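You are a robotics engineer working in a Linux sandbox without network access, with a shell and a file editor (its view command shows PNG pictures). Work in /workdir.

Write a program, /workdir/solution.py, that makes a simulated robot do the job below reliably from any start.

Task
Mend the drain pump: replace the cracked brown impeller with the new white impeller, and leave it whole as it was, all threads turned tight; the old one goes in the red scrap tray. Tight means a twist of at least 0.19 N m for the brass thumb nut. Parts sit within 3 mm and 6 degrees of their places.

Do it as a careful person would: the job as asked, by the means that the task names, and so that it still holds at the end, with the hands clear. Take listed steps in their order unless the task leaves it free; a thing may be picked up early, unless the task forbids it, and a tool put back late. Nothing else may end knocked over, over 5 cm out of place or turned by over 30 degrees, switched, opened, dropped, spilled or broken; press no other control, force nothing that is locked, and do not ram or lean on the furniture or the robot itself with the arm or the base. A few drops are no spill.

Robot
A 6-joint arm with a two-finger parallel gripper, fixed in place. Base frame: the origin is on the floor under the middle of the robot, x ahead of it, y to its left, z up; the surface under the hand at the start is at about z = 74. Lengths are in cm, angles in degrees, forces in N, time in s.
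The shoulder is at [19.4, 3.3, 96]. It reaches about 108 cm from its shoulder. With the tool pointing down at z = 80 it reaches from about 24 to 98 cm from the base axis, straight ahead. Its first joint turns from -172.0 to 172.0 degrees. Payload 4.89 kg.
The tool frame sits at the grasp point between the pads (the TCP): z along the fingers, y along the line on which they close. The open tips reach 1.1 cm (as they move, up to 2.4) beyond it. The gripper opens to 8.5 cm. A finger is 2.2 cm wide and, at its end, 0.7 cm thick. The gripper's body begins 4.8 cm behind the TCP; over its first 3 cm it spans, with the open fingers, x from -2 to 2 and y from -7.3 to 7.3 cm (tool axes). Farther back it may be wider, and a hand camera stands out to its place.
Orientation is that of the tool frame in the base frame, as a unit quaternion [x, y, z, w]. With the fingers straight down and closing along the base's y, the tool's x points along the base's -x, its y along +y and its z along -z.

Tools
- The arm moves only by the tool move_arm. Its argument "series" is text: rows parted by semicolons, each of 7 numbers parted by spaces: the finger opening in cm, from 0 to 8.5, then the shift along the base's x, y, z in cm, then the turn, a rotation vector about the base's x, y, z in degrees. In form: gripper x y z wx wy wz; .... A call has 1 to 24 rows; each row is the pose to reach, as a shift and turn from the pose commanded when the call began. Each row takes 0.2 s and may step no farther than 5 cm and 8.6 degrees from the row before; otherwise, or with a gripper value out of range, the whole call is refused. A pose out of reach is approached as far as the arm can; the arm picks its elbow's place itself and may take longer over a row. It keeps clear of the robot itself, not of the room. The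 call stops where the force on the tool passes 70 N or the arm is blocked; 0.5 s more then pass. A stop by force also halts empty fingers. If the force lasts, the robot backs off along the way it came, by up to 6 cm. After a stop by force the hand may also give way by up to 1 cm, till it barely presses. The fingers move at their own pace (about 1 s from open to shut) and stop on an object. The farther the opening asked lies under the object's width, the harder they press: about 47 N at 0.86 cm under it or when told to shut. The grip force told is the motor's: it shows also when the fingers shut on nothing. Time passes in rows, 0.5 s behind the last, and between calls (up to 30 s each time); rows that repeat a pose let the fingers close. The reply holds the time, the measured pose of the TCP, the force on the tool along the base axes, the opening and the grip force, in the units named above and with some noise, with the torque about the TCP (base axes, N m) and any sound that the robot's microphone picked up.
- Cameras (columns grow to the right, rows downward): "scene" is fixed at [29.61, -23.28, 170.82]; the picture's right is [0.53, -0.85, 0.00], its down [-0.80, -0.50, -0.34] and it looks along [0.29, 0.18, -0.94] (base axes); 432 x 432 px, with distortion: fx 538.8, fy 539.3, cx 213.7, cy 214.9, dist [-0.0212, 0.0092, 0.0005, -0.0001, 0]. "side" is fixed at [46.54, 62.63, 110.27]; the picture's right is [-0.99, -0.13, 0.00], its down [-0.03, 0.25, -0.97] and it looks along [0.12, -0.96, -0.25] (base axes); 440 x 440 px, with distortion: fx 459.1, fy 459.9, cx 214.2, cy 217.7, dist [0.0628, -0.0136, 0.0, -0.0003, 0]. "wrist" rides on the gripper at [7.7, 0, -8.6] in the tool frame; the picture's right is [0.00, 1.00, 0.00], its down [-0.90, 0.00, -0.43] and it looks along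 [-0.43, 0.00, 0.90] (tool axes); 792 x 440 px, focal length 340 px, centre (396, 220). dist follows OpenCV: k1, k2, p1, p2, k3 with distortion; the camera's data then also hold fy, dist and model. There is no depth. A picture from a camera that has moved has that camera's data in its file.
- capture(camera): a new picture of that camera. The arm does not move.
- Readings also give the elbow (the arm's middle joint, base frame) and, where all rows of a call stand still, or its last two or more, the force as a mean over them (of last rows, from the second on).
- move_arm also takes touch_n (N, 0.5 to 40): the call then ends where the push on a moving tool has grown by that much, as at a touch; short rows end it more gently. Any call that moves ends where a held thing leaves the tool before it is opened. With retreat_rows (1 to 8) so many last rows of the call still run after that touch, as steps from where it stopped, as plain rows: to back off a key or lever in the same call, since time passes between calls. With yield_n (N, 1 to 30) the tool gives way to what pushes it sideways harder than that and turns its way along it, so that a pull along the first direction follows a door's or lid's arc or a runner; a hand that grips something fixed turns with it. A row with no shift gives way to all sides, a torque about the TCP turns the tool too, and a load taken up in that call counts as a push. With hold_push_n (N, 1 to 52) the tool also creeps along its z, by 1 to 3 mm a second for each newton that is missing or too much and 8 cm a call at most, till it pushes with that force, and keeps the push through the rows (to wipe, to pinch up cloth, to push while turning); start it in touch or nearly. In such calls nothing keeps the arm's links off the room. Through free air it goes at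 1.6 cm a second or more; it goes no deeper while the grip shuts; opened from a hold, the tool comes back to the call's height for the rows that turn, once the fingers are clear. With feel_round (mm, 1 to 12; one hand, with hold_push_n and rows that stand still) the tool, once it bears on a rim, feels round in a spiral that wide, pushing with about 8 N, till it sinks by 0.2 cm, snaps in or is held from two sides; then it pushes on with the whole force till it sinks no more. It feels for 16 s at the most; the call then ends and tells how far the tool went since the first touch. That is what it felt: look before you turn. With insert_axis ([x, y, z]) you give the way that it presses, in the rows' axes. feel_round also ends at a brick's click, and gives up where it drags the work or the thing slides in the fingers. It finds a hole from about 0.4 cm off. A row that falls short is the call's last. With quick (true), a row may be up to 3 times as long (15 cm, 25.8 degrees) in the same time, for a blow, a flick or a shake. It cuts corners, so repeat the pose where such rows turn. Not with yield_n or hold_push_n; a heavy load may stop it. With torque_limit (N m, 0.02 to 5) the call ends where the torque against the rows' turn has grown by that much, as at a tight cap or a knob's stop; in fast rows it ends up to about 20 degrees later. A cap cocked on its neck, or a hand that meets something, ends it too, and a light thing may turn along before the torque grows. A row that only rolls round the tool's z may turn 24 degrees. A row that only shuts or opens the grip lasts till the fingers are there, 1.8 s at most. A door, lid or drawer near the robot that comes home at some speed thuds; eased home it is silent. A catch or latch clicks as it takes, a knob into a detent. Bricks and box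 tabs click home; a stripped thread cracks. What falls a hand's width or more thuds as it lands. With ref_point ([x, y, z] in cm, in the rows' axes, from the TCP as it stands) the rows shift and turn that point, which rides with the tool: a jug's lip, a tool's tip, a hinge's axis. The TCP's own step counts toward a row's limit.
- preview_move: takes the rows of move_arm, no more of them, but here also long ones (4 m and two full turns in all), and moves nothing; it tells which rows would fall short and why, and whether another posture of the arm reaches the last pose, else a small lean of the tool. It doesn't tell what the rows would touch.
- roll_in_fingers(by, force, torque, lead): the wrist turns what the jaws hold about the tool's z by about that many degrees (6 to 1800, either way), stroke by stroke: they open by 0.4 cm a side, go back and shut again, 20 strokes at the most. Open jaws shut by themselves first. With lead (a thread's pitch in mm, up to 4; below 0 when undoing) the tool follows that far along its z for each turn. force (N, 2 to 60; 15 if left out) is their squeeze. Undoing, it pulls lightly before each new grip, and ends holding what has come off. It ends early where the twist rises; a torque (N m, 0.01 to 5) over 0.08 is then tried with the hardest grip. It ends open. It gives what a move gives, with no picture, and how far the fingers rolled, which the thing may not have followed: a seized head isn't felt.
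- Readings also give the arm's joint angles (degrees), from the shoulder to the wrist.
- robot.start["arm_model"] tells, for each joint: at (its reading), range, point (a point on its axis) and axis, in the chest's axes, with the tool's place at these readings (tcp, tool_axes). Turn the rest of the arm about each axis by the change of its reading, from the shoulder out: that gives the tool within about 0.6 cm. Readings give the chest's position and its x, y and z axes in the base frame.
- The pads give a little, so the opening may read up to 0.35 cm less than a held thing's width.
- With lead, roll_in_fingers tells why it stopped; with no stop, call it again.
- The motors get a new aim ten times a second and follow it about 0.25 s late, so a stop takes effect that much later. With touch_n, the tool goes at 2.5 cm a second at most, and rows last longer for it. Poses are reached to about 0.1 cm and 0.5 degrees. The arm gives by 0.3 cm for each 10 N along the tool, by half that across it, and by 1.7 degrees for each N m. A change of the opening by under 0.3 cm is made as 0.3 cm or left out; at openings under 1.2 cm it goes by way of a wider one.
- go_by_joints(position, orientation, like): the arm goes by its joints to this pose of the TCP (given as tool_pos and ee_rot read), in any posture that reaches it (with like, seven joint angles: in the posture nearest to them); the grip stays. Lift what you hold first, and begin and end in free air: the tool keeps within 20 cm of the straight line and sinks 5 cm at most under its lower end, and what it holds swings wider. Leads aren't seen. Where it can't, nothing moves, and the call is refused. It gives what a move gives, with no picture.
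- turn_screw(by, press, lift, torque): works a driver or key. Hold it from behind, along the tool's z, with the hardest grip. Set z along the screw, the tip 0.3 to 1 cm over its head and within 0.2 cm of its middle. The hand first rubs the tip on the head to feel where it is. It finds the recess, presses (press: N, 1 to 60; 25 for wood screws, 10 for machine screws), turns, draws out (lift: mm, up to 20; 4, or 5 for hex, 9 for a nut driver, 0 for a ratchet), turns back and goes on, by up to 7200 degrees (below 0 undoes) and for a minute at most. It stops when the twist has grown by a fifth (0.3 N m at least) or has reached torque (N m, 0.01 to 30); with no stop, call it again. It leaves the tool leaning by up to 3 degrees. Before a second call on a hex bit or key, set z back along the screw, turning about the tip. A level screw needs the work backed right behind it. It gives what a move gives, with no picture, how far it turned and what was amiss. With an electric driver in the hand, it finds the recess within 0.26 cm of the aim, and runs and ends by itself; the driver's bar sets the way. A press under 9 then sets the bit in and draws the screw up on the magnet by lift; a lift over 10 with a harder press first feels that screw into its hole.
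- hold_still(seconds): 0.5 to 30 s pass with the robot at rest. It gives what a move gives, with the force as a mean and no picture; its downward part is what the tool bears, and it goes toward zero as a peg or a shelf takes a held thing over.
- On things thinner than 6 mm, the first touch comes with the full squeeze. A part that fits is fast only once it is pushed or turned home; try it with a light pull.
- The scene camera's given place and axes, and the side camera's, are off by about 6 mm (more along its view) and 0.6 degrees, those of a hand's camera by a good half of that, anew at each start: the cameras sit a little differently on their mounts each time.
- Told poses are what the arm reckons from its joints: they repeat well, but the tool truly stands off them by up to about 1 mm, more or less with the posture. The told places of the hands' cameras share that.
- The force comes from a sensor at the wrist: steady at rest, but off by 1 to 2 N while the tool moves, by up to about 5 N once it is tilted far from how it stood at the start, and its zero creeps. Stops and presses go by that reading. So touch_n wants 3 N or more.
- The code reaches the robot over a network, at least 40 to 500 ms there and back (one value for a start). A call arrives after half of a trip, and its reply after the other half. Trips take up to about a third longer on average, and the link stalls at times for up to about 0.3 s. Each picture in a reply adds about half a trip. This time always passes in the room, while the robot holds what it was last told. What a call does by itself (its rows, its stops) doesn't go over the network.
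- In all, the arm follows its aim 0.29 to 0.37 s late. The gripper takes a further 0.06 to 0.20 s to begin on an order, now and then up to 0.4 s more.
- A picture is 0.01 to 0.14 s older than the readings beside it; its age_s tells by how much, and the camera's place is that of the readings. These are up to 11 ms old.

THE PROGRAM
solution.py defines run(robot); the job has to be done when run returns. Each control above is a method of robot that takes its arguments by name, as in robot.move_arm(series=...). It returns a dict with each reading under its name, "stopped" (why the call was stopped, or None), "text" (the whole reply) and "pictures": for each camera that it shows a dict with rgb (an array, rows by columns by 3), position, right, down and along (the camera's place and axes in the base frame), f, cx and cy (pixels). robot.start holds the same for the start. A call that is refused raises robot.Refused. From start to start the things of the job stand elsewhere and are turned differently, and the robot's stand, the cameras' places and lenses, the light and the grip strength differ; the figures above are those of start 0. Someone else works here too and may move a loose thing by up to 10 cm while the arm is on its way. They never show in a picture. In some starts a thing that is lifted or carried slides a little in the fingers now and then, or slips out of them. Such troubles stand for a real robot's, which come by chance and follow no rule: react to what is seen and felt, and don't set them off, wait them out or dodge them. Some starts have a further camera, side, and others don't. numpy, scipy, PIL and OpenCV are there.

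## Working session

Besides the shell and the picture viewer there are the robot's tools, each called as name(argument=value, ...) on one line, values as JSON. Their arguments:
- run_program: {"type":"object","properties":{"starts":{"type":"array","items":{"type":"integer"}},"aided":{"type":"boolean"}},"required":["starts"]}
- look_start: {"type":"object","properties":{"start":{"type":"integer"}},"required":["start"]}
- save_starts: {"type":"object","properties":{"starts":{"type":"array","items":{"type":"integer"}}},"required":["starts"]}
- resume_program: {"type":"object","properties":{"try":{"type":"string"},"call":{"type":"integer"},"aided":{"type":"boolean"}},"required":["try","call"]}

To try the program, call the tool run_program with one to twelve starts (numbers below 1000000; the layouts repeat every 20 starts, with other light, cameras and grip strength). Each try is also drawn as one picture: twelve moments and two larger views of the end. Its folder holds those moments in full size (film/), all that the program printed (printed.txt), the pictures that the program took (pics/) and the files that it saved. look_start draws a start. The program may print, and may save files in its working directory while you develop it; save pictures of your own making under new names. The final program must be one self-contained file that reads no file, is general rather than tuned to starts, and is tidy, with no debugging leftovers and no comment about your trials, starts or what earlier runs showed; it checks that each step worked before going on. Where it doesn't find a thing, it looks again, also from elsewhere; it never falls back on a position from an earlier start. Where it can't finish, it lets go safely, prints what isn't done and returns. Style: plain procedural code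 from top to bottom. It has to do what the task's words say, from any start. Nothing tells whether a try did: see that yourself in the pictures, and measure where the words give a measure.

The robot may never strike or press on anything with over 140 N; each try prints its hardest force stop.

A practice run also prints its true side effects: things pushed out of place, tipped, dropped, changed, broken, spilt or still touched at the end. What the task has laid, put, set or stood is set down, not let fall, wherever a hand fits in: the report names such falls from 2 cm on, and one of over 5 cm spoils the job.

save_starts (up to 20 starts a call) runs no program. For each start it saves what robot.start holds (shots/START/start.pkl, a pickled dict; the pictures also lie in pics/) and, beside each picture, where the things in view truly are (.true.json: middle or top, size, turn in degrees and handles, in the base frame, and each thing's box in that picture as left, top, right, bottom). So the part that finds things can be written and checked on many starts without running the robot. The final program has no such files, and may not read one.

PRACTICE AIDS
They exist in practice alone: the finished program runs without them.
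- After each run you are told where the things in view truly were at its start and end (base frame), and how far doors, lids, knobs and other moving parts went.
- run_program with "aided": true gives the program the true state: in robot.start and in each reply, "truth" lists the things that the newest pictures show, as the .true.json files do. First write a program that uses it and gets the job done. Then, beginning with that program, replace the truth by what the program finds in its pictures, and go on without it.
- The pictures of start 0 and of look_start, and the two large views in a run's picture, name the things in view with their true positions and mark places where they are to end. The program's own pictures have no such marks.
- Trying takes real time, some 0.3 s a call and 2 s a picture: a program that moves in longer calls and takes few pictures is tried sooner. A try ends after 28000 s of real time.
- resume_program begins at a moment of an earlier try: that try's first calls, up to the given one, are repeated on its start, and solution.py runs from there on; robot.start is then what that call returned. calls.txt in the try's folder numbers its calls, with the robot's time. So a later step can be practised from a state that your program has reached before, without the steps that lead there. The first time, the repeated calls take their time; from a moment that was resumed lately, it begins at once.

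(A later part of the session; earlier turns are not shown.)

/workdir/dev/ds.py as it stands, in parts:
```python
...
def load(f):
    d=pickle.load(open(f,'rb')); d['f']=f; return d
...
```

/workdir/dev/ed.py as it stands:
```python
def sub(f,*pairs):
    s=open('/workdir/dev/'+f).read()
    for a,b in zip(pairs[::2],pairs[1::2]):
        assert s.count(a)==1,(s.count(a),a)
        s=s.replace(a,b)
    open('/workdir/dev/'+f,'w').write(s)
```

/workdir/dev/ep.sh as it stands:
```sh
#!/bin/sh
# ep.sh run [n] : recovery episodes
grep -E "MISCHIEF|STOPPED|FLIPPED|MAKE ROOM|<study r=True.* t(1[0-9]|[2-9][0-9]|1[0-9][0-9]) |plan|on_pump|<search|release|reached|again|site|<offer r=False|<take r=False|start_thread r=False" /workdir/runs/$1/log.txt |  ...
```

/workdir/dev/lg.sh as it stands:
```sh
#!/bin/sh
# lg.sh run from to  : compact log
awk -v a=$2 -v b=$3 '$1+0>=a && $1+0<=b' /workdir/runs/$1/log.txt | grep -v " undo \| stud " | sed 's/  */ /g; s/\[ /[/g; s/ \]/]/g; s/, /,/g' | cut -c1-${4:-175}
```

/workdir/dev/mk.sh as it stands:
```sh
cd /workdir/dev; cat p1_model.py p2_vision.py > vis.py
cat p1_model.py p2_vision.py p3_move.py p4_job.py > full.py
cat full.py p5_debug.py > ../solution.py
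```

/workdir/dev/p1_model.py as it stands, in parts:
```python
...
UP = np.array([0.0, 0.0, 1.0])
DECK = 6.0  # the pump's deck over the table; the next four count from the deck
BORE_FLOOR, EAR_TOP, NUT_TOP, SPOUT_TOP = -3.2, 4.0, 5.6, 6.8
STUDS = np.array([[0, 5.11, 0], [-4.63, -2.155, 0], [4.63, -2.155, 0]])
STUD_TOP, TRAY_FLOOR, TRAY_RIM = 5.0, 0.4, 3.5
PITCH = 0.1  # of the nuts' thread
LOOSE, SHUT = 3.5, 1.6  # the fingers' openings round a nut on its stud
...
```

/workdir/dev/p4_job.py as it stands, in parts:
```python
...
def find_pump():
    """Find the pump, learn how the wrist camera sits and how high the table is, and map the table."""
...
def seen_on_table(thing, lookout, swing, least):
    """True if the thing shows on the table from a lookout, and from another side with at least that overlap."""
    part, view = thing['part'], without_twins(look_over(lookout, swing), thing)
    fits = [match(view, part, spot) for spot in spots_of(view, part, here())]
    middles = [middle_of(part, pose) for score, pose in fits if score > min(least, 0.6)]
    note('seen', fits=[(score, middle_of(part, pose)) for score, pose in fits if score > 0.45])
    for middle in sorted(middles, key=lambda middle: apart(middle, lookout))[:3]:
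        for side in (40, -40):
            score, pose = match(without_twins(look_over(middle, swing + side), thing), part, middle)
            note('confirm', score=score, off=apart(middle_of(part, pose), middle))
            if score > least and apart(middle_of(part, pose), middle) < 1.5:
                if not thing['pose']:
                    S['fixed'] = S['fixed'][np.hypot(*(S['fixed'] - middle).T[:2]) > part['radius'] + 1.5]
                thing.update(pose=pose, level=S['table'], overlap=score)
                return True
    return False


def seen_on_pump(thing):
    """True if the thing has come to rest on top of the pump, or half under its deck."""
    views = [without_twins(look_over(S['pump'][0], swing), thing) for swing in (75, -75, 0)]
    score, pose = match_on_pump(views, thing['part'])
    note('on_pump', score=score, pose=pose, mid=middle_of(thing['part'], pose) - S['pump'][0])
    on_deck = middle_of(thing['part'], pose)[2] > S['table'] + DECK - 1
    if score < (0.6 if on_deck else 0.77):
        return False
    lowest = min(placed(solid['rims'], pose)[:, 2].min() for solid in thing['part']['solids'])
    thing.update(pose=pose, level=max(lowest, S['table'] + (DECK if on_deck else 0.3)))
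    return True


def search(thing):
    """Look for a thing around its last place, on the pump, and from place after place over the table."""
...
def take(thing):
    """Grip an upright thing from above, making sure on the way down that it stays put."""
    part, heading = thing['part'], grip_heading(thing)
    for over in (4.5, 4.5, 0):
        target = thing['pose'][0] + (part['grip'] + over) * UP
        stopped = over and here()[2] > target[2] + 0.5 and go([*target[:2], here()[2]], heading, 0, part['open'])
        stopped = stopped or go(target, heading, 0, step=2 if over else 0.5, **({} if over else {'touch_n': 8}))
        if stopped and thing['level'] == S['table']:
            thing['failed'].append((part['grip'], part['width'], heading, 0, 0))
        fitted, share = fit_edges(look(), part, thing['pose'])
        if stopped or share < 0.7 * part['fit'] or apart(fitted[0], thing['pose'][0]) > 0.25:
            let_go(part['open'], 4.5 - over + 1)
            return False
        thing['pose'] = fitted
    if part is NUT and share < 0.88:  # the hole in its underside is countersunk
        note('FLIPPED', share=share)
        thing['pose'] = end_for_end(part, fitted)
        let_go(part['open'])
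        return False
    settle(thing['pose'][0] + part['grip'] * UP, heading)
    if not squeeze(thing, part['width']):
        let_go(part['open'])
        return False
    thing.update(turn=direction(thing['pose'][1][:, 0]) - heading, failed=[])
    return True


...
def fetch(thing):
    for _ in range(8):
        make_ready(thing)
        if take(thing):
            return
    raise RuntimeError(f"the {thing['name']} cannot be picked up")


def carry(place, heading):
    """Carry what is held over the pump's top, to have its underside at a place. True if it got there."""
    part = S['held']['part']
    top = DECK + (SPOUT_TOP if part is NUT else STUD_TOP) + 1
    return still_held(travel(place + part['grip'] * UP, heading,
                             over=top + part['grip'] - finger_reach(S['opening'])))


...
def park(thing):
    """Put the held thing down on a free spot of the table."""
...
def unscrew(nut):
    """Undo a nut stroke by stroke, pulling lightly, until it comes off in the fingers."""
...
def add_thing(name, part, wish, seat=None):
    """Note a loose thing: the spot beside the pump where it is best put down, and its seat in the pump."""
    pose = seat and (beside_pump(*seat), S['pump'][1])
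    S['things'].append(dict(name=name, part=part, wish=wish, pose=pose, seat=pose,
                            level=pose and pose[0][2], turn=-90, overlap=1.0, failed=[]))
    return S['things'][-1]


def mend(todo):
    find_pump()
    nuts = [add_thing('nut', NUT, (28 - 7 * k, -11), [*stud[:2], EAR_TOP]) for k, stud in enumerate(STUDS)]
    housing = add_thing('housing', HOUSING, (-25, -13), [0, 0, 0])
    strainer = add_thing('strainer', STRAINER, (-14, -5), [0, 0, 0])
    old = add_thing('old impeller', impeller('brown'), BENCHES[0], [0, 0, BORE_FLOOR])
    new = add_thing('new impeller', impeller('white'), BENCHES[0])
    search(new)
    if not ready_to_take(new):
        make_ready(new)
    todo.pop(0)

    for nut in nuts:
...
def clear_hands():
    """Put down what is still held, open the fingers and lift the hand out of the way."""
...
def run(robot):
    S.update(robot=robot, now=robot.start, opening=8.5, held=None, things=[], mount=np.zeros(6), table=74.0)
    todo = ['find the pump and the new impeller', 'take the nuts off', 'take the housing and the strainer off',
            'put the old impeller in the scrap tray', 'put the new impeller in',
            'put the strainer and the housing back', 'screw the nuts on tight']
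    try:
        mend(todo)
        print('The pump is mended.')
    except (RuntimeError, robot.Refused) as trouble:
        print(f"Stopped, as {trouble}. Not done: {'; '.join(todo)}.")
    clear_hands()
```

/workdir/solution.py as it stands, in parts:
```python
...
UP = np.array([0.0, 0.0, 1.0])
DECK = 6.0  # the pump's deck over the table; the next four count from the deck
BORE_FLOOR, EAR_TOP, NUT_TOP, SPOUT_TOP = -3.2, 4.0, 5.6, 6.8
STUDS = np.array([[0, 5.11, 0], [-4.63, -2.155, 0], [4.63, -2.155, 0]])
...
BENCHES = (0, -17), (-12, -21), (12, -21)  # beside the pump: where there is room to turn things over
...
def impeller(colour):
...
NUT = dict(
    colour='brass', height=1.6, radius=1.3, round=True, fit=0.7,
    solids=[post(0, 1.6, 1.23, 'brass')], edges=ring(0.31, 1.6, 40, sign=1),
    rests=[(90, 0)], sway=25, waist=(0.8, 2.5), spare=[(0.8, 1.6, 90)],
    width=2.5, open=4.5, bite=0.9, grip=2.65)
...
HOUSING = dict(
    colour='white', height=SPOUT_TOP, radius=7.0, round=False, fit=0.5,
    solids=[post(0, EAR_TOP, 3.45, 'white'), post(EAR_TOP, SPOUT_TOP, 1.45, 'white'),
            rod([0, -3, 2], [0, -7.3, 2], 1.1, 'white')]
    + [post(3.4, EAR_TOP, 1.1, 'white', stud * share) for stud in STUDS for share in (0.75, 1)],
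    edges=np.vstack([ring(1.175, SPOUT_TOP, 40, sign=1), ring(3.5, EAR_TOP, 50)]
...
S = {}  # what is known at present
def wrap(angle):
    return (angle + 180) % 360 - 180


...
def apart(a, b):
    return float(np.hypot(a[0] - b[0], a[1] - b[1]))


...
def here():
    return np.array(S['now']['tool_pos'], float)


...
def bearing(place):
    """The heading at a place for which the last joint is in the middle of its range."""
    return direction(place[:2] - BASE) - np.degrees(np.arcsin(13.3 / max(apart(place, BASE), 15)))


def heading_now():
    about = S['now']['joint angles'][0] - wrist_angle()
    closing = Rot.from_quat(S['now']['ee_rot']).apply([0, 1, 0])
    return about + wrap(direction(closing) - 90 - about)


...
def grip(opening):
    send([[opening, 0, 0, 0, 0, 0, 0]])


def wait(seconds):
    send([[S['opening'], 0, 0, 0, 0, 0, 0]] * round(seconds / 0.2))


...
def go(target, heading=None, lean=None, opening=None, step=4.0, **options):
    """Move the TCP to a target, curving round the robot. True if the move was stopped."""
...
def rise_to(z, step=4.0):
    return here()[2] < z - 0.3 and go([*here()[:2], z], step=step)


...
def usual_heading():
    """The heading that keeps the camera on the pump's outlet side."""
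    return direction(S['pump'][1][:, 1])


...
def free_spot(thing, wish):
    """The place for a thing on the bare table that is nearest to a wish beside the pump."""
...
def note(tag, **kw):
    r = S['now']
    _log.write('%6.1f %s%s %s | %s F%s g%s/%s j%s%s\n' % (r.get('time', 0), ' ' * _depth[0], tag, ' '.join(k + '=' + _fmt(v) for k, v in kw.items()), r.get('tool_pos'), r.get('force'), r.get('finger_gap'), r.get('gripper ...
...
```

View /tmp/a.png

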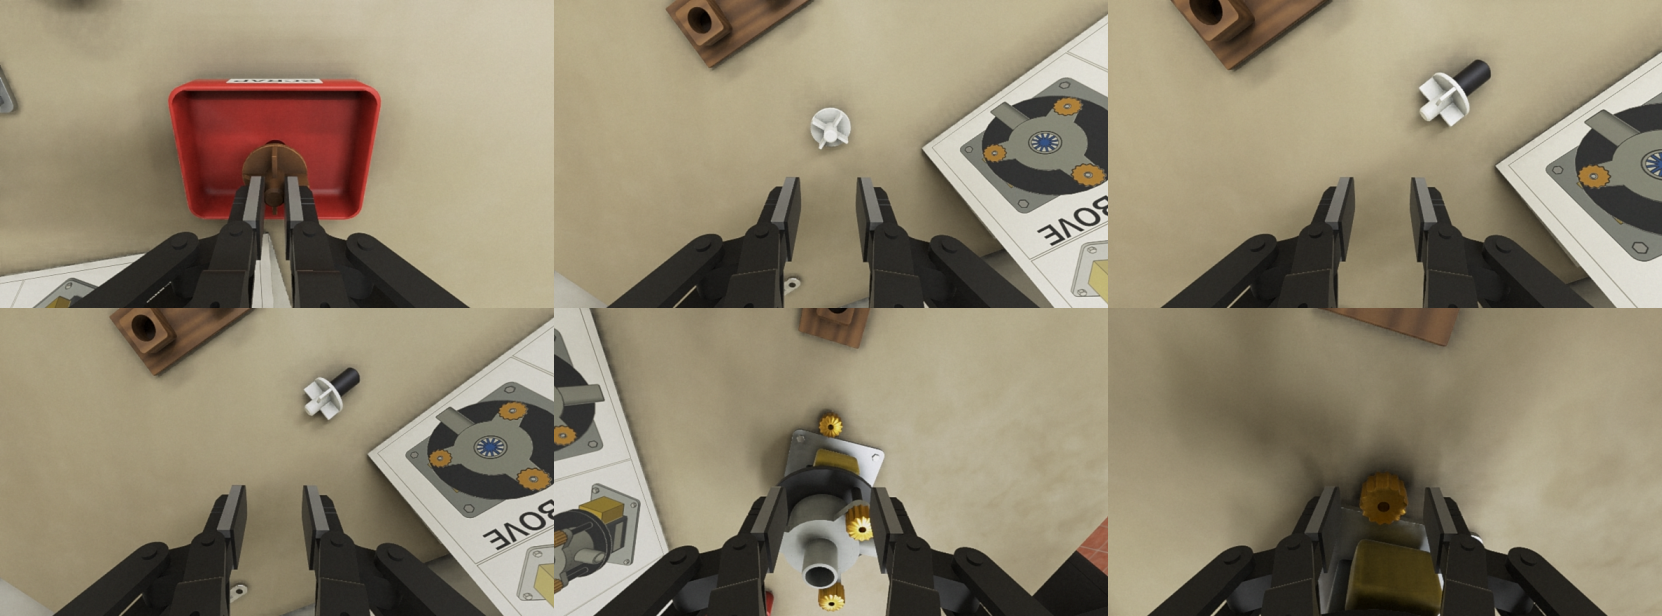

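```bash
cd /workdir/dev; python - <<'E'
from ed import sub
sub('p4_job.py',"STRAINER, (-14, -5)","STRAINER, (-15, -5)")
sub('p4_job.py',"except (RuntimeError, robot.Refused) as trouble:","except Exception as trouble:")
E
cat > p7_nuts.py <<'E'


# ================= practice: drop nuts on purpose, many times, to test the recovery
def _drop(nut, place, heading, rng):
    op = S['opening']; z = S['table'] + DECK + SPOUT_TOP + 1 + NUT['grip']
    up = max(z - here()[2], 0); far = apart(here(), place); d = rng.uniform(4, 14)
    if d < up:
        go(here() + d * UP, step=2.5); note('MISCHIEF nut', d=d); grip(3.2)
    else:
        rise_to(z, 2.5); f = min((d - up) / far, 1); p = here() * (1 - f) + f * np.array(place)
        go(np.r_[p[:2], z], heading_now() + f * wrap(heading - heading_now()))
        note('MISCHIEF nut', d=d); go(np.r_[place[:2], z], heading, opening=3.2)
    wait(1.4); S['held'] = None
def mend(todo):
    rng = np.random.default_rng(int(S['robot'].start['pictures']['wrist']['rgb'].sum()))
    find_pump()
    nuts = [add_thing('nut', NUT, (28 - 7 * k, -11), [*stud[:2], EAR_TOP]) for k, stud in enumerate(STUDS)]
    add_thing('housing', HOUSING, (-25, -13), [0, 0, 0])
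    new = add_thing('new impeller', impeller('white'), BENCHES[0]); search(new)
    for nut in nuts:
        unscrew(nut); out = ''
        try:
            for i in range(4):
                if i == 3:
                    park(nut); fetch(nut); _drop(nut, nut['seat'][0], bearing(nut['seat'][0]) + 165, rng)
                else:
                    if i: carry(nut['seat'][0] + 1.5 * UP, bearing(nut['seat'][0]) + rng.uniform(-165, 165))
                    if S['held']:
                        nut.update(pose=nut['seat'], level=nut['seat'][0][2])
                        _drop(nut, free_spot(nut, nut['wish']), usual_heading(), rng)
                t = S['now']['time']; fetch(nut); out += ' ok(%.0f)' % (S['now']['time'] - t)
            park(nut)
        except RuntimeError as e:
            out += ' FAIL at %.0f: %s' % (S['now']['time'], e); clear_hands()
            print(out); break
        print(out)
    raise RuntimeError('PRACTICE ends')
E
sh mk.sh; cat p7_nuts.py >> ../solution.py; python -c "import ast;ast.parse(open('../solution.py').read())"
```

```text
(no output)
```

run_program(starts=[20,21,23,24,26,28,33,35])

```text
start 20: the program ran to its end; ended at 1598 s after 888 calls; force stops 0; side effects: dp nut0 was dropped, not set down; dp nut1 was dropped, not set down; dp nut2 was dropped, not set down; picture: runs/022_start20/film.png
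truly, at the start (base frame, cm): new white impeller middle [65.9, -23.8, 77.0], turned -25.0 degrees; blue lint strainer middle [55.5, -25.0, 81.7], turned -90.0 degrees; grey pump housing middle [54.9, -25.0, 83.4], turned -90.0 degrees; brass thumb nut middle [60.6, -25.0, 84.8], turned -90.0 degrees; brass thumb nut middle [53.4, -20.4, 84.8], turned -90.0 degrees; brass thumb nut middle [53.4, -29.6, 84.8], turned -90.0 degrees; scrap top [63.5, 2.0, 74.4], turned -90.0 degrees
truly, at the end (base frame, cm): new white impeller middle [65.9, -23.8, 77.0], turned -25.0 degrees; blue lint strainer middle [55.5, -25.0, 81.7], turned -90.0 degrees; grey pump housing middle [55.0, -25.0, 83.4], turned -91.0 degrees; brass thumb nut middle [44.4, -53.0, 74.8], turned 23.0 degrees; brass thumb nut middle [44.5, -46.0, 74.8], turned 68.0 degrees; brass thumb nut middle [44.5, -39.0, 74.8], turned -113.0 degrees; scrap top [63.5, 2.0, 74.4], turned -90.0 degrees; wooden impeller stand middle [59.5, -49.7, 75.4], turned -90.0 degrees
 ok(216) ok(29) ok(112) ok(15)
 ok(100) ok(251) ok(77) ok(15)
 ok(36) ok(125) ok(26) ok(20)
Stopped, as PRACTICE ends. Not done: find the pump and the new impeller; take the nuts off; take the housing and the strainer off; put the old impeller in the scrap tray; put the new impeller in; put the strainer and the housing back; screw the nuts on tight.
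t 1598.2

start 21: the program ran to its end; ended at 1201 s after 741 calls; force stops 2, the hardest at 78 N; side effects: none; picture: runs/022_start21/film.png
truly, at the start (base frame, cm): new white impeller middle [78.7, 23.7, 77.0], turned -81.0 degrees; blue lint strainer middle [64.0, 21.6, 81.7], turned -45.0 degrees; grey pump housing middle [63.6, 21.1, 83.4], turned -45.0 degrees; brass thumb nut middle [67.6, 25.2, 84.8], turned -45.0 degrees; brass thumb nut middle [59.2, 23.3, 84.8], turned -45.0 degrees; brass thumb nut middle [65.7, 16.8, 84.8], turned -45.0 degrees; scrap top [50.6, 46.3, 74.4], turned -45.0 degrees; red scrap tray middle [50.6, 46.3, 75.7], turned -45.0 degrees
truly, at the end (base frame, cm): new white impeller middle [78.7, 23.7, 77.0], turned -81.0 degrees; blue lint strainer middle [64.0, 21.6, 81.7], turned -45.0 degrees; grey pump housing middle [63.6, 21.1, 83.4], turned -45.0 degrees; brass thumb nut middle [69.0, 25.4, 75.0], turned 139.0 degrees; brass thumb nut middle [59.2, 23.3, 84.8], turned -45.0 degrees; brass thumb nut middle [65.7, 16.8, 84.8], turned -45.0 degrees; cracked brown impeller middle [64.0, 21.6, 79.8], turned -45.0 degrees; scrap top [50.6, 46.3, 74.4], turned -45.0 degrees; leaflet middle [82.5, 46.9, 87.3], turned -48.0 degrees; wooden impeller stand middle [83.6, 7.6, 75.4], turned -45.0 degrees
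 FAIL at 1195: the nut cannot be stood up
Stopped, as PRACTICE ends. Not done: find the pump and the new impeller; take the nuts off; take the housing and the strainer off; put the old impeller in the scrap tray; put the new impeller in; put the strainer and the housing back; screw the nuts on tight.
t 1200.8

start 23: the program ran to its end; ended at 1748 s after 920 calls; force stops 0; side effects: dp nut1 was dropped, not set down; dp nut2 was dropped, not set down; dp nut0 was dropped, not set down; picture: runs/022_start23/film.png
truly, at the start (base frame, cm): new white impeller middle [34.3, 39.0, 77.0], turned -68.0 degrees; grey pump housing middle [30.0, 54.9, 83.4], turned 0.0 degrees; brass thumb nut middle [30.0, 60.6, 84.8], turned 0.0 degrees; brass thumb nut middle [25.4, 53.3, 84.8], turned 0.0 degrees; brass thumb nut middle [34.6, 53.3, 84.8], turned 0.0 degrees; scrap top [3.0, 63.5, 74.4], turned 0.0 degrees
truly, at the end (base frame, cm): new white impeller middle [34.3, 39.0, 77.0], turned -68.0 degrees; grey pump housing middle [30.0, 54.9, 83.4], turned 0.0 degrees; brass thumb nut middle [58.1, 44.4, 74.8], turned -115.0 degrees; brass thumb nut middle [51.0, 44.5, 74.8], turned -158.0 degrees; brass thumb nut middle [44.0, 44.4, 74.8], turned 149.0 degrees; scrap top [3.0, 63.5, 74.4], turned 0.0 degrees; wooden impeller stand middle [53.8, 59.5, 75.4], turned 0.0 degrees
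 ok(35) ok(133) ok(115) ok(21)
 ok(178) ok(32) ok(82) ok(217)
 ok(31) ok(40) ok(228) ok(21)
Stopped, as PRACTICE ends. Not done: find the pump and the new impeller; take the nuts off; take the housing and the strainer off; put the old impeller in the scrap tray; put the new impeller in; put the strainer and the housing back; screw the nuts on tight.
t 1748.0

start 24: the program ran to its end; ended at 2691 s after 1328 calls; force stops 0; side effects: dp nut1 was dropped, not set down; dp nut2 was dropped, not set down; dp nut0 was dropped, not set down; picture: runs/022_start24/film.png
truly, at the start (base frame, cm): new white impeller middle [97.6, 24.7, 77.0], turned -169.0 degrees; blue lint strainer middle [74.6, 25.1, 81.7], turned -45.0 degrees; grey pump housing middle [74.2, 24.7, 83.4], turned -45.0 degrees; brass thumb nut middle [78.2, 28.7, 84.8], turned -45.0 degrees; brass thumb nut middle [69.8, 26.8, 84.8], turned -45.0 degrees; brass thumb nut middle [76.3, 20.3, 84.8], turned -45.0 degrees; scrap top [61.2, 49.9, 74.4], turned -45.0 degrees
truly, at the end (base frame, cm): new white impeller middle [97.6, 24.7, 77.0], turned -169.0 degrees; blue lint strainer middle [74.6, 25.1, 81.7], turned -45.0 degrees; grey pump housing middle [74.3, 24.8, 83.4], turned -45.0 degrees; brass thumb nut middle [85.9, -1.8, 74.8], turned 176.0 degrees; brass thumb nut middle [80.9, 3.2, 74.8], turned 83.0 degrees; brass thumb nut middle [76.0, 8.1, 74.8], turned -22.0 degrees; scrap top [61.2, 49.9, 74.4], turned -45.0 degrees; wooden impeller stand middle [94.2, 11.1, 75.4], turned -45.0 degrees
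The nut has slipped out of the fingers.
The nut has slipped out of the fingers.
The nut has slipped out of the fingers.
The nut has slipped out of the fingers.
 ok(116) ok(303) ok(277) ok(120)
The nut has slipped out of the fingers.
The nut has slipped out of the fingers.
 ok(41) ok(201) ok(326) ok(17)
 ok(229) ok(180) ok(30) ok(17)
Stopped, as PRACTICE ends. Not done: find the pump and the new impeller; take the nuts off; take the housing and the strainer off; put the old impeller in the scrap tray; put the new impeller in; put the strainer and the housing back; screw the nuts on tight.
t 2691.2

start 26: the program ran to its end; ended at 1254 s after 770 calls; force stops 0; side effects: dp nut0 was dropped, not set down; dp nut2 was dropped, not set down; dp nut1 was dropped, not set down; picture: runs/022_start26/film.png
truly, at the start (base frame, cm): new white impeller middle [73.2, 9.0, 77.0], turned -10.0 degrees; blue lint strainer middle [64.0, 21.6, 81.7], turned -45.0 degrees; grey pump housing middle [63.6, 21.1, 83.4], turned -45.0 degrees; brass thumb nut middle [67.6, 25.2, 84.8], turned -45.0 degrees; brass thumb nut middle [59.2, 23.3, 84.8], turned -45.0 degrees; brass thumb nut middle [65.7, 16.8, 84.8], turned -45.0 degrees; cracked brown impeller middle [64.0, 21.6, 79.8], turned -45.0 degrees; scrap top [50.6, 46.3, 74.4], turned -45.0 degrees; red scrap tray middle [50.6, 46.3, 75.7], turned -45.0 degrees
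truly, at the end (base frame, cm): new white impeller middle [73.2, 9.0, 77.0], turned -10.0 degrees; blue lint strainer middle [64.0, 21.6, 81.7], turned -45.0 degrees; grey pump housing middle [63.6, 21.1, 83.4], turned -45.0 degrees; brass thumb nut middle [76.0, -6.1, 74.8], turned 75.0 degrees; brass thumb nut middle [71.1, -1.1, 74.8], turned 74.0 degrees; brass thumb nut middle [66.2, 3.8, 74.8], turned -68.0 degrees; cracked brown impeller middle [64.0, 21.6, 79.8], turned -45.0 degrees; scrap top [50.6, 46.3, 74.4], turned -45.0 degrees; wooden impeller stand middle [83.7, 7.6, 75.4], turned -46.0 degrees
The nut has slipped out of the fingers.
 ok(89) ok(25) ok(235) ok(17)
The nut has slipped out of the fingers.
 ok(110) ok(20) ok(15) ok(12)
The nut has slipped out of the fingers.
 ok(26) ok(121) ok(19) ok(16)
Stopped, as PRACTICE ends. Not done: find the pump and the new impeller; take the nuts off; take the housing and the strainer off; put the old impeller in the scrap tray; put the new impeller in; put the strainer and the housing back; screw the nuts on tight.
t 1253.8

start 28: the program ran to its end; ended at 2011 s after 1098 calls; force stops 0; side effects: dp nut2 was dropped, not set down; dp nut0 was dropped, not set down; dp nut1 was dropped, not set down; picture: runs/022_start28/film.png
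truly, at the start (base frame, cm): new white impeller middle [69.7, 17.3, 77.0], turned 143.0 degrees; blue lint strainer middle [60.5, 25.1, 81.7], turned -45.0 degrees; grey pump housing middle [60.1, 24.7, 83.4], turned -45.0 degrees; brass thumb nut middle [64.1, 28.7, 84.8], turned -45.0 degrees; brass thumb nut middle [55.7, 26.8, 84.8], turned -45.0 degrees; brass thumb nut middle [62.2, 20.3, 84.8], turned -45.0 degrees; scrap top [47.0, 49.9, 74.4], turned -45.0 degrees; red scrap tray middle [47.0, 49.9, 75.7], turned -45.0 degrees
truly, at the end (base frame, cm): new white impeller middle [48.5, 13.1, 77.0], turned 158.0 degrees; blue lint strainer middle [60.5, 25.1, 81.7], turned -45.0 degrees; grey pump housing middle [60.1, 24.7, 83.4], turned -45.0 degrees; brass thumb nut middle [72.5, -2.4, 74.8], turned -103.0 degrees; brass thumb nut middle [67.6, 2.4, 74.8], turned 22.0 degrees; brass thumb nut middle [62.5, 7.4, 74.8], turned -48.0 degrees; scrap top [47.0, 49.9, 74.4], turned -45.0 degrees; wooden impeller stand middle [80.1, 11.1, 75.4], turned -45.0 degrees
 ok(259) ok(286) ok(347) ok(19)
 ok(31) ok(145) ok(159) ok(21)
 ok(32) ok(81) ok(28) ok(20)
Stopped, as PRACTICE ends. Not done: find the pump and the new impeller; take the nuts off; take the housing and the strainer off; put the old impeller in the scrap tray; put the new impeller in; put the strainer and the housing back; screw the nuts on tight.
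t 2011.1

start 33: the program ran to its end; ended at 1693 s after 914 calls; force stops 0; side effects: dp nut0 was dropped, not set down; dp nut2 was dropped, not set down; dp nut1 was dropped, not set down; picture: runs/022_start33/film.png
truly, at the start (base frame, cm): new white impeller middle [70.2, 7.2, 77.0], turned -4.0 degrees; blue lint strainer middle [74.6, 25.1, 81.7], turned -45.0 degrees; grey pump housing middle [74.2, 24.7, 83.4], turned -45.0 degrees; brass thumb nut middle [78.2, 28.7, 84.8], turned -45.0 degrees; brass thumb nut middle [69.8, 26.8, 84.8], turned -45.0 degrees; brass thumb nut middle [76.3, 20.3, 84.8], turned -45.0 degrees; cracked brown impeller middle [74.6, 25.1, 79.8], turned -45.0 degrees; scrap top [61.2, 49.9, 74.4], turned -45.0 degrees
truly, at the end (base frame, cm): new white impeller middle [66.7, 0.6, 75.8], turned -28.0 degrees; blue lint strainer middle [74.6, 25.1, 81.7], turned -45.0 degrees; grey pump housing middle [74.2, 24.7, 83.4], turned -45.0 degrees; brass thumb nut middle [86.0, -3.2, 74.8], turned 101.0 degrees; brass thumb nut middle [81.6, 2.5, 74.8], turned -61.0 degrees; brass thumb nut middle [78.1, 8.8, 74.8], turned 156.0 degrees; cracked brown impeller middle [74.6, 25.1, 79.8], turned -45.0 degrees; scrap top [61.2, 49.9, 74.4], turned -45.0 degrees; wooden impeller stand middle [94.2, 11.1, 75.4], turned -45.0 degrees
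The nut has slipped out of the fingers.
The nut has slipped out of the fingers.
 ok(273) ok(161) ok(289) ok(20)
 ok(113) ok(24) ok(27) ok(14)
The nut has slipped out of the fingers.
 ok(25) ok(21) ok(115) ok(20)
Stopped, as PRACTICE ends. Not done: find the pump and the new impeller; take the nuts off; take the housing and the strainer off; put the old impeller in the scrap tray; put the new impeller in; put the strainer and the housing back; screw the nuts on tight.
t 1693.1

start 35: the program ran to its end; ended at 1786 s after 1037 calls; force stops 0; side effects: dp nut0 was dropped, not set down; dp nut2 was dropped, not set down; dp nut1 was dropped, not set down; picture: runs/022_start35/film.png
truly, at the start (base frame, cm): new white impeller middle [41.6, 40.6, 77.0], turned -137.0 degrees; blue lint strainer middle [35.0, 55.5, 81.7], turned 0.0 degrees; grey pump housing middle [35.0, 54.9, 83.4], turned 0.0 degrees; brass thumb nut middle [35.0, 60.6, 84.8], turned 0.0 degrees; brass thumb nut middle [30.4, 53.3, 84.8], turned 0.0 degrees; brass thumb nut middle [39.6, 53.3, 84.8], turned 0.0 degrees; scrap top [8.0, 63.5, 74.4], turned 0.0 degrees; wooden impeller stand middle [58.8, 59.5, 75.4], turned 0.0 degrees
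truly, at the end (base frame, cm): new white impeller middle [41.6, 40.6, 77.0], turned -137.0 degrees; grey pump housing middle [35.4, 55.1, 83.4], turned 38.0 degrees; brass thumb nut middle [63.1, 44.5, 74.8], turned -22.0 degrees; brass thumb nut middle [56.1, 44.4, 74.8], turned 113.0 degrees; brass thumb nut middle [49.0, 44.4, 74.8], turned 23.0 degrees; scrap top [8.0, 63.5, 74.4], turned 0.0 degrees; wooden impeller stand middle [60.6, 60.4, 75.4], turned -1.0 degrees; leaflet middle [42.2, 83.3, 87.3], turned -8.0 degrees
 ok(120) ok(175) ok(116) ok(13)
 ok(103) ok(191) ok(22) ok(12)
 ok(236) ok(113) ok(116) ok(18)
Stopped, as PRACTICE ends. Not done: find the pump and the new impeller; take the nuts off; take the housing and the strainer off; put the old impeller in the scrap tray; put the new impeller in; put the strainer and the housing back; screw the nuts on tight.
t 1785.8
```

```bash
cd /workdir/dev; ./ep.sh 022_start21 400 | head -64; echo; grep -n "STOPPED" ../runs/022_start21/log.txt | cut -c1-250
```

```text
 61.0 <search r=None pose=P([78.71 23.79 74. ] t0 y0.0) g8.53/0.0 j-50
 161.9 MISCHIEF nut d=6.22 g2.39/27.4 j-152
 193.0 on_pump score=0.00 pose=P([54.73 12.61 79.23] t15 y0.0) mid=[-9. -9. 0.] g8.53/0.0 j-12
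 231.7 <search r=None pose=P([68.59 25.21 75.22] t90 y26.6) g8.53/0.0 j-152
 252.7 on_pump score=0.00 pose=P([54.73 12.61 79.23] t15 y0.0) mid=[-9. -9. 0.] g8.53/0.1 j-12
 293.1 <search r=None pose=P([68.6 25.39 75.22] t90 y18.4) g8.53/0.0 j-151
 314.3 on_pump score=0.00 pose=P([54.73 12.61 79.23] t15 y0.0) mid=[-9. -9. 0.] g8.53/0.1 j-12
 358.0 <search r=None pose=P([68.65 25.21 75.22] t90 y18.4) g8.53/0.0 j-151
 379.0 on_pump score=0.00 pose=P([54.73 12.61 79.23] t15 y0.0) mid=[-9. -9. 0.] g8.53/0.1 j-12
 419.4 <search r=None pose=P([69.02 25.71 74. ] t0 y0.0) g8.53/0.0 j-151
 429.7 STOPPED stopped in row 6: the force on the tool passed its limit at 77 N (the readings are from after the stop); 
 434.6 <take r=False pose=P([69.05 25.53 74. ] t0 y0.0) g4.5/0.0 j116
 442.0 STOPPED stopped in row 6: the force on the tool passed its limit at 78 N (the readings are from after the stop); 
 445.9 <take r=False pose=P([69.07 25.53 74. ] t0 y0.0) g4.59/0.0 j116
 468.7 on_pump score=0.00 pose=P([54.73 12.61 79.23] t15 y0.0) mid=[-9. -9. 0.] g8.49/0.1 j-12
 510.0 <search r=None pose=P([68.48 25.27 75.22] t90 y45.0) g8.49/0.1 j-151
 531.2 on_pump score=0.00 pose=P([54.73 12.61 79.23] t15 y0.0) mid=[-9. -9. 0.] g8.49/0.1 j-12
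 570.1 <search r=None pose=P([69. 25.67 74. ] t0 y0.0) g8.49/0.0 j-152
 591.2 on_pump score=0.00 pose=P([54.73 12.61 79.23] t15 y0.0) mid=[-9. -9. 0.] g8.49/0.1 j-12
 633.0 <search r=None pose=P([69.09 25.72 74. ] t0 y0.0) g8.49/0.1 j-151
 653.9 on_pump score=0.00 pose=P([54.73 12.61 79.23] t15 y0.0) mid=[-9. -9. 0.] g8.49/0.1 j-13
 693.6 <search r=None pose=P([68.54 25.41 75.22] t90 y45.0) g8.49/0.0 j-151
 714.8 on_pump score=0.00 pose=P([54.73 12.61 79.23] t15 y0.0) mid=[-9. -9. 0.] g8.49/0.1 j-12
 755.5 <search r=None pose=P([68.55 25.29 75.22] t90 y33.7) g8.49/0.1 j-151
 776.4 on_pump score=0.00 pose=P([54.73 12.61 79.23] t15 y0.0) mid=[-9. -9. 0.] g8.49/0.0 j-12
 817.3 <search r=None pose=P([68.97 25.66 74. ] t0 y0.0) g8.49/0.0 j-151
 838.5 on_pump score=0.00 pose=P([54.73 12.61 79.23] t15 y0.0) mid=[-9. -9. 0.] g8.49/0.1 j-12
 879.6 <search r=None pose=P([68.57 25.35 75.22] t90 y45.0) g8.49/0.0 j-151
 900.5 on_pump score=0.00 pose=P([54.73 12.61 79.23] t15 y0.0) mid=[-9. -9. 0.] g8.49/0.0 j-12
 939.7 <search r=None pose=P([69.01 25.67 74. ] t0 y0.0) g8.49/0.0 j-151
 960.3 on_pump score=0.00 pose=P([54.73 12.61 79.23] t15 y0.0) mid=[-9. -9. 0.] g8.49/0.1 j-12
1001.2 <search r=None pose=P([68.6 25.33 75.22] t90 y0.0) g8.49/0.1 j-151
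1022.1 on_pump score=0.00 pose=P([54.73 12.61 79.23] t15 y0.0) mid=[-9. -9. 0.] g8.49/0.2 j-12
1066.8 <search r=None pose=P([68.59 25.21 75.22] t90 y26.6) g8.49/0.0 j-151
1088.0 on_pump score=0.00 pose=P([54.73 12.61 79.23] t15 y0.0) mid=[-9. -9. 0.] g8.49/0.0 j-12
1131.3 <search r=None pose=P([69.05 25.67 74. ] t0 y0.0) g8.49/0.0 j-151
1152.1 on_pump score=0.00 pose=P([54.73 12.61 79.23] t15 y0.0) mid=[-9. -9. 0.] g8.49/0.1 j-12
1194.8 <search r=None pose=P([68.98 25.7 74. ] t0 y0.0) g8.49/0.0 j-151

105: 429.7  STOPPED stopped in row 6: the force on the tool passed its limit at 77 N (the readings are from after the stop); the c  | [68.56, 25.81, 84.97] F[3.4, 1.7, 2.1] g5.8/0.3 j116 STOP
109: 442.0  STOPPED stopped in row 6: the force on the tool passed its limit at 78 N (the readings are from after the stop); the c  | [68.32, 25.94, 84.95] F[-3.3, 2.3, 4.5] g5.83/2.5 j116 STOP
```

```bash
cd /workdir/dev; ./ep.sh 022_start35 56
```

```text
1276.5 plan plan=(58.56,(0.80,2.50,56.25,28,0.51),28) g8.52/0.1 j-14
1286.5 again score=0.93 shift=[-0.07 -0.15 0. ] g4.72/0.0 j-14
1290.4 reached short=[0.04 -0.03 0.01] g4.72/0.1 j-14
1293.8 site cost=0.13 spot=[23.03 34.45 74.02] over=13.80 g2.41/45.2 j-14
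1308.2 release off=[0.02 0.02 0.03] g2.41/44.4 j-112 STOP
1315.3 <study r=True pose=P([23.65 33.86 75.24] t90 y108.4) g8.52/0.1 j-20
1315.3 plan plan=(3.96,(0.80,2.50,-46.87,14,0.72),-58.00) g8.52/0.1 j-20
1327.2 again score=0.93 shift=[0. 0. 0.] g4.72/0.0 j102
1331.0 reached short=[0.01 -0.07 0.01] g4.72/0.1 j100
1334.5 site cost=0.14 spot=[23.03 34.45 74.02] over=13.80 g2.41/44.4 j100
1353.6 release off=[0.08 0.03 0.19] g2.41/44.2 j-44 STOP
1367.8 FLIPPED share=0.78 g4.39/0.0 j-77
1370.2 <take r=False pose=P([23.05 34.54 75.62] t180 y180.0) g4.39/0.1 j-77
1374.8 <study r=True pose=P([23. 34.57 75.62] t180 y180.0) g8.52/0.1 j-20
1374.8 plan plan=(1.94,(0.80,2.50,0,21,0.17),-58.00) g8.52/0.1 j-20
1386.0 again score=0.94 shift=[0.15 0. 0. ] g4.72/0.1 j56
1389.8 reached short=[0.08 0.01 -0.01] g4.72/0.0 j53
1393.3 site cost=0.00 spot=[23. 34.57 74.02] over=2 g2.41/44.6 j53
1402.2 release off=[-0.01 -0.04 -0.2 ] g2.41/44.8 j15 STOP
1409.7 <study r=True pose=P([24.1 34.52 75.24] t90 y175.7) g8.52/0.1 j-21
1409.7 plan plan=(3.96,(0.80,2.50,-3.75,14,0.72),-58.00) g8.52/0.1 j-21
1420.5 again score=0.92 shift=[0.07 -0.07 0. ] g4.72/0.0 j55
1424.3 reached short=[0.03 0.02 0.05] g4.72/0.0 j54
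1427.8 site cost=0.00 spot=[23.3 34.57 74.02] over=2 g2.41/44.6 j54
1437.3 release off=[-0.01 0.04 0.19] g2.41/44.6 j16 STOP
1465.2 MISCHIEF nut d=5.46 g2.41/45.0 j-72
1479.8 <search r=None pose=P([44.45 47.49 75.24] t90 y116.6) g8.52/0.1 j-53
1482.0 <study r=True pose=P([44.59 47.47 75.24] t90 y45.0) g8.52/0.2 j-12
1482.0 plan plan=(6.81,(0.80,2.50,116.25,7,0.84),7) g8.52/0.2 j-12
1493.7 again score=0.91 shift=[0. 0. 0.] g4.72/0.1 j-81
1498.0 reached short=[-0.02 0. -0.01] g4.72/0.0 j-80
1501.4 site cost=0.12 spot=[23.03 34.45 74.02] over=13.80 g2.41/45.0 j-80
1516.3 release off=[0.01 0.03 -0.02] g2.41/44.3 j-95 STOP
1522.9 <study r=True pose=P([23.7 34.07 75.24] t90 y139.9) g8.52/0.2 j-20
1522.9 plan plan=(2.78,(0.80,2.50,-41.25,7,0.84),-58.00) g8.52/0.2 j-20
1534.7 again score=0.90 shift=[0. -0.22 0. ] g4.72/0.1 j90
1538.8 reached short=[-0.03 -0.04 -0.07] g4.72/0.1 j89
1542.3 site cost=0.14 spot=[23.03 34.45 74.02] over=13.80 g2.41/45.3 j89
1560.5 release off=[0.03 -0.01 0.16] g2.41/44.5 j-44 STOP
1592.2 MISCHIEF nut d=5.41 g2.56/39.5 j43
1607.8 <search r=None pose=P([52.84 51.71 74.02] t0 y0.0) g8.52/0.1 j-51
1616.8 FLIPPED share=0.75 g4.52/0.2 j-23
1619.0 <take r=False pose=P([52.78 51.68 75.62] t180 y180.0) g4.52/0.1 j-23
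1621.9 <study r=True pose=P([52.77 51.71 75.62] t180 y180.0) g8.52/0.1 j-11
1621.9 plan plan=(1.94,(0.80,2.50,45,21,0.17),-58.00) g8.52/0.1 j-11
1631.8 again score=0.93 shift=[0. 0. 0.] g4.72/0.0 j-9
1635.8 reached short=[-0.02 0.01 0.01] g4.72/0.0 j-9
1639.5 site cost=0.22 spot=[23.03 34.45 74.02] over=13.80 g2.41/44.7 j-9
1656.1 release off=[0.04 0.03 0.08] g2.41/44.6 j-67 STOP
1664.2 <study r=True pose=P([22.16 34.95 75.24] t90 y-21.6) g8.52/0.1 j-20
1664.2 plan plan=(3.96,(0.80,2.50,153.75,14,0.72),-58.00) g8.52/0.1 j-20
1675.6 again score=0.91 shift=[-0.07 0. 0. ] g4.72/0.3 j-122
1679.5 reached short=[-0.05 0.01 0.01] g4.72/0.0 j-120
1682.9 site cost=0.00 spot=[22.88 34.6 74.02] over=2 g2.41/44.6 j-120
1691.4 release off=[-0.01 -0.03 0.2 ] g2.41/44.6 j-68 STOP
1745.5 MISCHIEF nut d=6.00 g2.41/44.4 j-42
```

```bash
cd /workdir/dev; grep -n "unscrew\|on_pump\|STOPPED\|<search" ../runs/022_start35/log.txt | sed 's/  */ /g' | cut -c1-150 | tail -22; ./lg.sh 022_start35 1195 1294 140 | tail -30
```

```text
10: 47.2 <search r=None pose=P([41.58 40.62 74.02] t0 y0.0) | [41.53, 40.6, 105.04] F[0.1, 0.0, -0.1] g8.52/0.1 j-54
11: 47.2 >unscrew a=(nut) | [41.53, 40.6, 105.04] F[0.1, 0.0, -0.1] g8.52/0.1 j-54
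21: 136.0 <unscrew r=None pose=P([34.96 60.58 84.02] t0 y0.1) | [34.92, 60.6, 88.48] F[0.6, 0.1, -1.3] g2.41/44.5 j-165
30: 153.6 <search r=None pose=P([59.06 55.16 74.02] t0 y0.0) | [58.94, 55.25, 105.02] F[0.7, -0.2, -0.3] g8.52/0.1 j-50
70: 287.2 <search r=None pose=P([56.6 54.1 75.24] t90 y9.5) | [57.47, 54.27, 105.06] F[-0.1, -0.3, -0.3] g8.52/0.0 j-50
103: 389.1 <search r=None pose=P([16.17 32.34 74.02] t0 y0.0) | [22.41, 34.34, 104.96] F[0.9, -0.4, 0.1] g8.48/0.1 j-24
128: 476.6 <search r=None pose=P([46.36 54.87 74.02] t0 y0.0) | [46.35, 54.8, 104.98] F[0.6, 0.0, 0.2] g8.48/0.0 j-51
175: 641.0 >unscrew a=(nut) | [63.05, 44.51, 79.71] F[0.7, -0.5, -0.2] g4.52/0.1 j-63
185: 723.8 <unscrew r=None pose=P([30.35 53.31 84.02] t0 y0.1) | [30.34, 53.34, 88.48] F[1.0, -0.4, -0.9] g2.41/44.4 j-165
195: 741.1 <search r=None pose=P([33.27 44.88 75.24] t90 y45.0) | [33.9, 45.51, 105.0] F[0.9, -0.1, -0.3] g8.52/0.0 j-55
229: 863.1 on_pump score=0.00 pose=P([25.8 46.46 79.25] t15 y0.0) mid=[-9. -9. 0.] | [34.96, 55.45, 105.03] F[0.9, -0.3, -0.2] g8.52/0.1 j-12
245: 893.6 <search r=None pose=P([17.69 33.71 75.24] t90 y162.9) | [23.14, 33.79, 105.04] F[1.1, -0.5, 0.2] g8.52/0.0 j-47
294:1063.7 <search r=None pose=P([48.29 45.05 74.02] t0 y0.0) | [48.15, 45.03, 105.05] F[0.3, -0.5, -0.4] g8.52/0.0 j-52
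313:1131.9 >unscrew a=(nut) | [56.02, 44.49, 79.64] F[0.9, -1.2, -0.8] g4.52/0.0 j-60
323:1213.5 <unscrew r=None pose=P([39.58 53.33 84.02] t0 y0.1) | [39.49, 53.35, 88.48] F[1.0, -0.5, -1.5] g2.41/44.6 j-165
333:1232.1 <search r=None pose=P([35.82 47.25 75.24] t90 y0.0) | [36.42, 47.87, 105.04] F[0.7, -0.4, -0.7] g8.52/0.1 j-54
418:1479.8 <search r=None pose=P([44.45 47.49 75.24] t90 y116.6) | [44.34, 48.22, 104.99] F[1.0, -1.0, -0.6] g8.52/0.1 j-53
453:1607.8 <search r=None pose=P([52.84 51.71 74.02] t0 y0.0) | [52.85, 51.77, 105.05] F[0.3, -1.1, 0.1] g8.52/0.1 j-51
1234.1 <study r=True pose=P([35.86 47.21 75.24] t90 y63.4) | [36.25,47.78,91.48] F[0.9,-0.4,-0.4] g8.52/0.0 j-14
1234.1 >stand_up a=(nut) | [36.25,47.78,91.48] F[0.9,-0.4,-0.4] g8.52/0.0 j-14
1234.1 plan plan=(33.26,(0.80,2.50,56.25,7,0.84),7) | [36.25,47.78,91.48] F[0.9,-0.4,-0.4] g8.52/0.0 j-14
1242.7 <stand_up r=None pose=P([35.86 47.21 75.24] t90 y63.4) | [35.89,47.24,84.52] F[0.0,-2.1,4.5] g4.76/0.7 j-14 STOP
1245.6 lowfit share=0.00 d=[0. 0. 0.] n=137 | [36.31,47.87,91.53] F[0.6,-0.9,-0.2] g8.52/0.0 j-14
1245.6 look share=0.00 overlap=0.85 | [36.31,47.87,91.53] F[0.6,-0.9,-0.2] g8.52/0.0 j-14
1245.6 lowfit share=0.50 d=[-0.15 -0.12 0.] n=137 | [36.31,47.87,91.53] F[0.6,-0.9,-0.2] g8.52/0.0 j-14
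1245.6 <study r=True pose=P([35.96 47.28 75.24] t90 y56.3) | [36.31,47.87,91.53] F[0.6,-0.9,-0.2] g8.52/0.0 j-14
1245.6 >stand_up a=(nut) | [36.31,47.87,91.53] F[0.6,-0.9,-0.2] g8.52/0.0 j-14
1245.6 plan plan=(44.78,(0.80,2.50,58.12,7,0.84),7) | [36.31,47.87,91.53] F[0.6,-0.9,-0.2] g8.52/0.0 j-14
1254.2 <stand_up r=None pose=P([35.96 47.28 75.24] t90 y56.3) | [35.93,47.27,84.49] F[0.2,-2.4,4.3] g4.76/1.1 j-16 STOP
1256.4 lowfit share=0.00 d=[0. 0. 0.] n=138 | [36.44,48.02,91.47] F[1.1,-1.2,-0.4] g8.52/0.0 j-13
1256.4 look share=0.00 overlap=0.86 | [36.44,48.02,91.47] F[1.1,-1.2,-0.4] g8.52/0.0 j-13
1256.4 lowfit share=0.47 d=[-0.11 -0.12 0.] n=138 | [36.44,48.02,91.47] F[1.1,-1.2,-0.4] g8.52/0.0 j-13
1256.4 <study r=True pose=P([35.94 47.21 75.24] t90 y63.4) | [36.44,48.02,91.47] F[1.1,-1.2,-0.4] g8.52/0.0 j-13
1256.4 >stand_up a=(nut) | [36.44,48.02,91.47] F[1.1,-1.2,-0.4] g8.52/0.0 j-13
1256.4 plan plan=(47.73,(0.80,1.60,146.25,7,0.84),7) | [36.44,48.02,91.47] F[1.1,-1.2,-0.4] g8.52/0.0 j-13
1267.8 again score=0.93 shift=[-0.15 0. 0.] | [37.14,47.61,82.1] F[1.3,-0.6,10.4] g3.93/2.0 j-106
1270.0 EARLY stopped in row 2: the force on the tool changed by as much as was asked; the commanded pose now lies on the row's line,as far a
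1270.0 reached short=[0.64 -0.21 5.35] | [37.02,47.57,82.09] F[0.1,-2.5,1.6] g3.83/0.0 j-106 STOP
1272.3 <stand_up r=None pose=P([35.94 47.21 75.24] t90 y63.4) | [37.64,47.21,87.03] F[0.5,-1.3,-1.3] g3.83/0.1 j-107
1276.5 lowfit share=0.00 d=[0. 0. 0.] n=140 | [36.42,47.88,91.51] F[1.0,-1.7,-0.4] g8.52/0.1 j-14
1276.5 look share=0.00 overlap=0.82 | [36.42,47.88,91.51] F[1.0,-1.7,-0.4] g8.52/0.1 j-14
1276.5 lowfit share=0.60 d=[-0.13 -0.14 0.] n=140 | [36.42,47.88,91.51] F[1.0,-1.7,-0.4] g8.52/0.1 j-14
1276.5 <study r=True pose=P([35.94 47.36 75.24] t90 y63.4) | [36.42,47.88,91.51] F[1.0,-1.7,-0.4] g8.52/0.1 j-14
1276.5 >stand_up a=(nut) | [36.42,47.88,91.51] F[1.0,-1.7,-0.4] g8.52/0.1 j-14
1276.5 plan plan=(58.56,(0.80,2.50,56.25,28,0.51),28) | [36.42,47.88,91.51] F[1.0,-1.7,-0.4] g8.52/0.1 j-14
1286.5 again score=0.93 shift=[-0.07 -0.15 0.] | [34.57,45.35,81.26] F[-0.4,-1.4,1.4] g4.72/0.0 j-14
1290.4 reached short=[0.04 -0.03 0.01] | [35.87,47.14,76.85] F[-0.1,-1.5,1.3] g4.72/0.1 j-14
1293.8 site cost=0.13 spot=[23.03 34.45 74.02] over=13.80 | [35.81,47.09,78.23] F[-1.4,-3.4,-1.4] g2.41/45.2 j-14
```

```bash
cd /workdir/dev; python - <<'E'
from ed import sub
sub('p4_job.py',"go(target, heading, 0, step=2 if over else 0.5, **({} if over else {'touch_n': 8}))","go(target, heading, 0, step=0.5, touch_n=8)")
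sub('p4_job.py',"""                thing.update(pose=pose, level=S['table'], overlap=score)
""","""                under_deck = apart(middle, S['pump'][0]) < 7.5
                thing.update(pose=pose, level=S['table'] + FOOT_TOP * under_deck, overlap=score)
""")
sub('p4_job.py',"S['table'] + (DECK if on_deck else 0.3)","S['table'] + (DECK if on_deck else FOOT_TOP)")
sub('p1_model.py',"STUD_TOP, TRAY_FLOOR, TRAY_RIM = 5.0, 0.4, 3.5\n","FOOT_TOP, TRAY_FLOOR, TRAY_RIM = 0.2, 0.4, 3.5  # over the table\n")
sub('p1_model.py',"the next four count from the deck\nBORE_FLOOR, EAR_TOP, NUT_TOP, SPOUT_TOP = -3.2, 4.0, 5.6, 6.8","the next five count from the deck\nBORE_FLOOR, EAR_TOP, STUD_TOP, NUT_TOP, SPOUT_TOP = -3.2, 4.0, 5.0, 5.6, 6.8")
E
cat > mkr2.py <<'E'
import sys,glob,pickle,re,numpy as np,os
os.system('sh mk.sh')
run=sys.argv[1]; t=float(sys.argv[2])
d=pickle.load(open(sorted(glob.glob(f'../runs/{run}/*.pkl'))[-1],'rb'))
D=dict(mount=d['mount'].tolist(),table=float(d['table']),pump=[d['pump'][0].tolist(),d['pump'][1].tolist()],fixed=np.load(f'../runs/{run}/fixed.npy').round(1).tolist())
print([l.split()[:2] for l in open(f'../runs/{run}/calls.txt') if t-0.1<=float(l.split()[1])<t+9])
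open('../solution.py','a').write('''
def mend(todo):
    d = %r
    S.update(mount=np.array(d['mount']), table=d['table'], pump=tuple(map(np.array, d['pump'])), opening=S['now']['finger_gap'])
    S['fixed'] = np.array(d['fixed']) @ S['pump'][1].T + S['pump'][0]
    nuts = [add_thing('nut', NUT, (28 - 7 * k, -11), [*stud[:2], EAR_TOP]) for k, stud in enumerate(STUDS)]
    add_thing('housing', HOUSING, (-25, -13), [0, 0, 0])
    park(nuts[0])
    raise RuntimeError('PRACTICE ends')
''' % D)
E
python mkr2.py 022_start21 161.9
```

```text
[['77', '161.9'], ['78', '163.9'], ['79', '167.4'], ['80', '170.7']]
```

resume_program(try="022_start21", call=79)

```text
start 21: the program ran to its end; ended at 1002 s after 455 calls; force stops 0; side effects: none; picture: runs/023_start21/film.png
truly, at the start (base frame, cm): new white impeller middle [78.7, 23.7, 77.0], turned -81.0 degrees; blue lint strainer middle [64.0, 21.6, 81.7], turned -45.0 degrees; grey pump housing middle [63.6, 21.1, 83.4], turned -45.0 degrees; brass thumb nut middle [67.6, 25.2, 84.8], turned -45.0 degrees; brass thumb nut middle [59.2, 23.3, 84.8], turned -45.0 degrees; brass thumb nut middle [65.7, 16.8, 84.8], turned -45.0 degrees; scrap top [50.6, 46.3, 74.4], turned -45.0 degrees; red scrap tray middle [50.6, 46.3, 75.7], turned -45.0 degrees
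truly, at the end (base frame, cm): new white impeller middle [78.7, 23.7, 77.0], turned -81.0 degrees; blue lint strainer middle [64.0, 21.6, 81.7], turned -45.0 degrees; grey pump housing middle [63.6, 21.1, 83.4], turned -45.0 degrees; brass thumb nut middle [75.9, -6.0, 74.8], turned -95.0 degrees; brass thumb nut middle [59.2, 23.3, 84.8], turned -45.0 degrees; brass thumb nut middle [65.7, 16.8, 84.8], turned -45.0 degrees; scrap top [50.6, 46.3, 74.4], turned -45.0 degrees; wooden impeller stand middle [83.6, 7.6, 75.4], turned -45.0 degrees
Stopped, as PRACTICE ends. Not done: find the pump and the new impeller; take the nuts off; take the housing and the strainer off; put the old impeller in the scrap tray; put the new impeller in; put the strainer and the housing back; screw the nuts on tight.
t 1001.3
```

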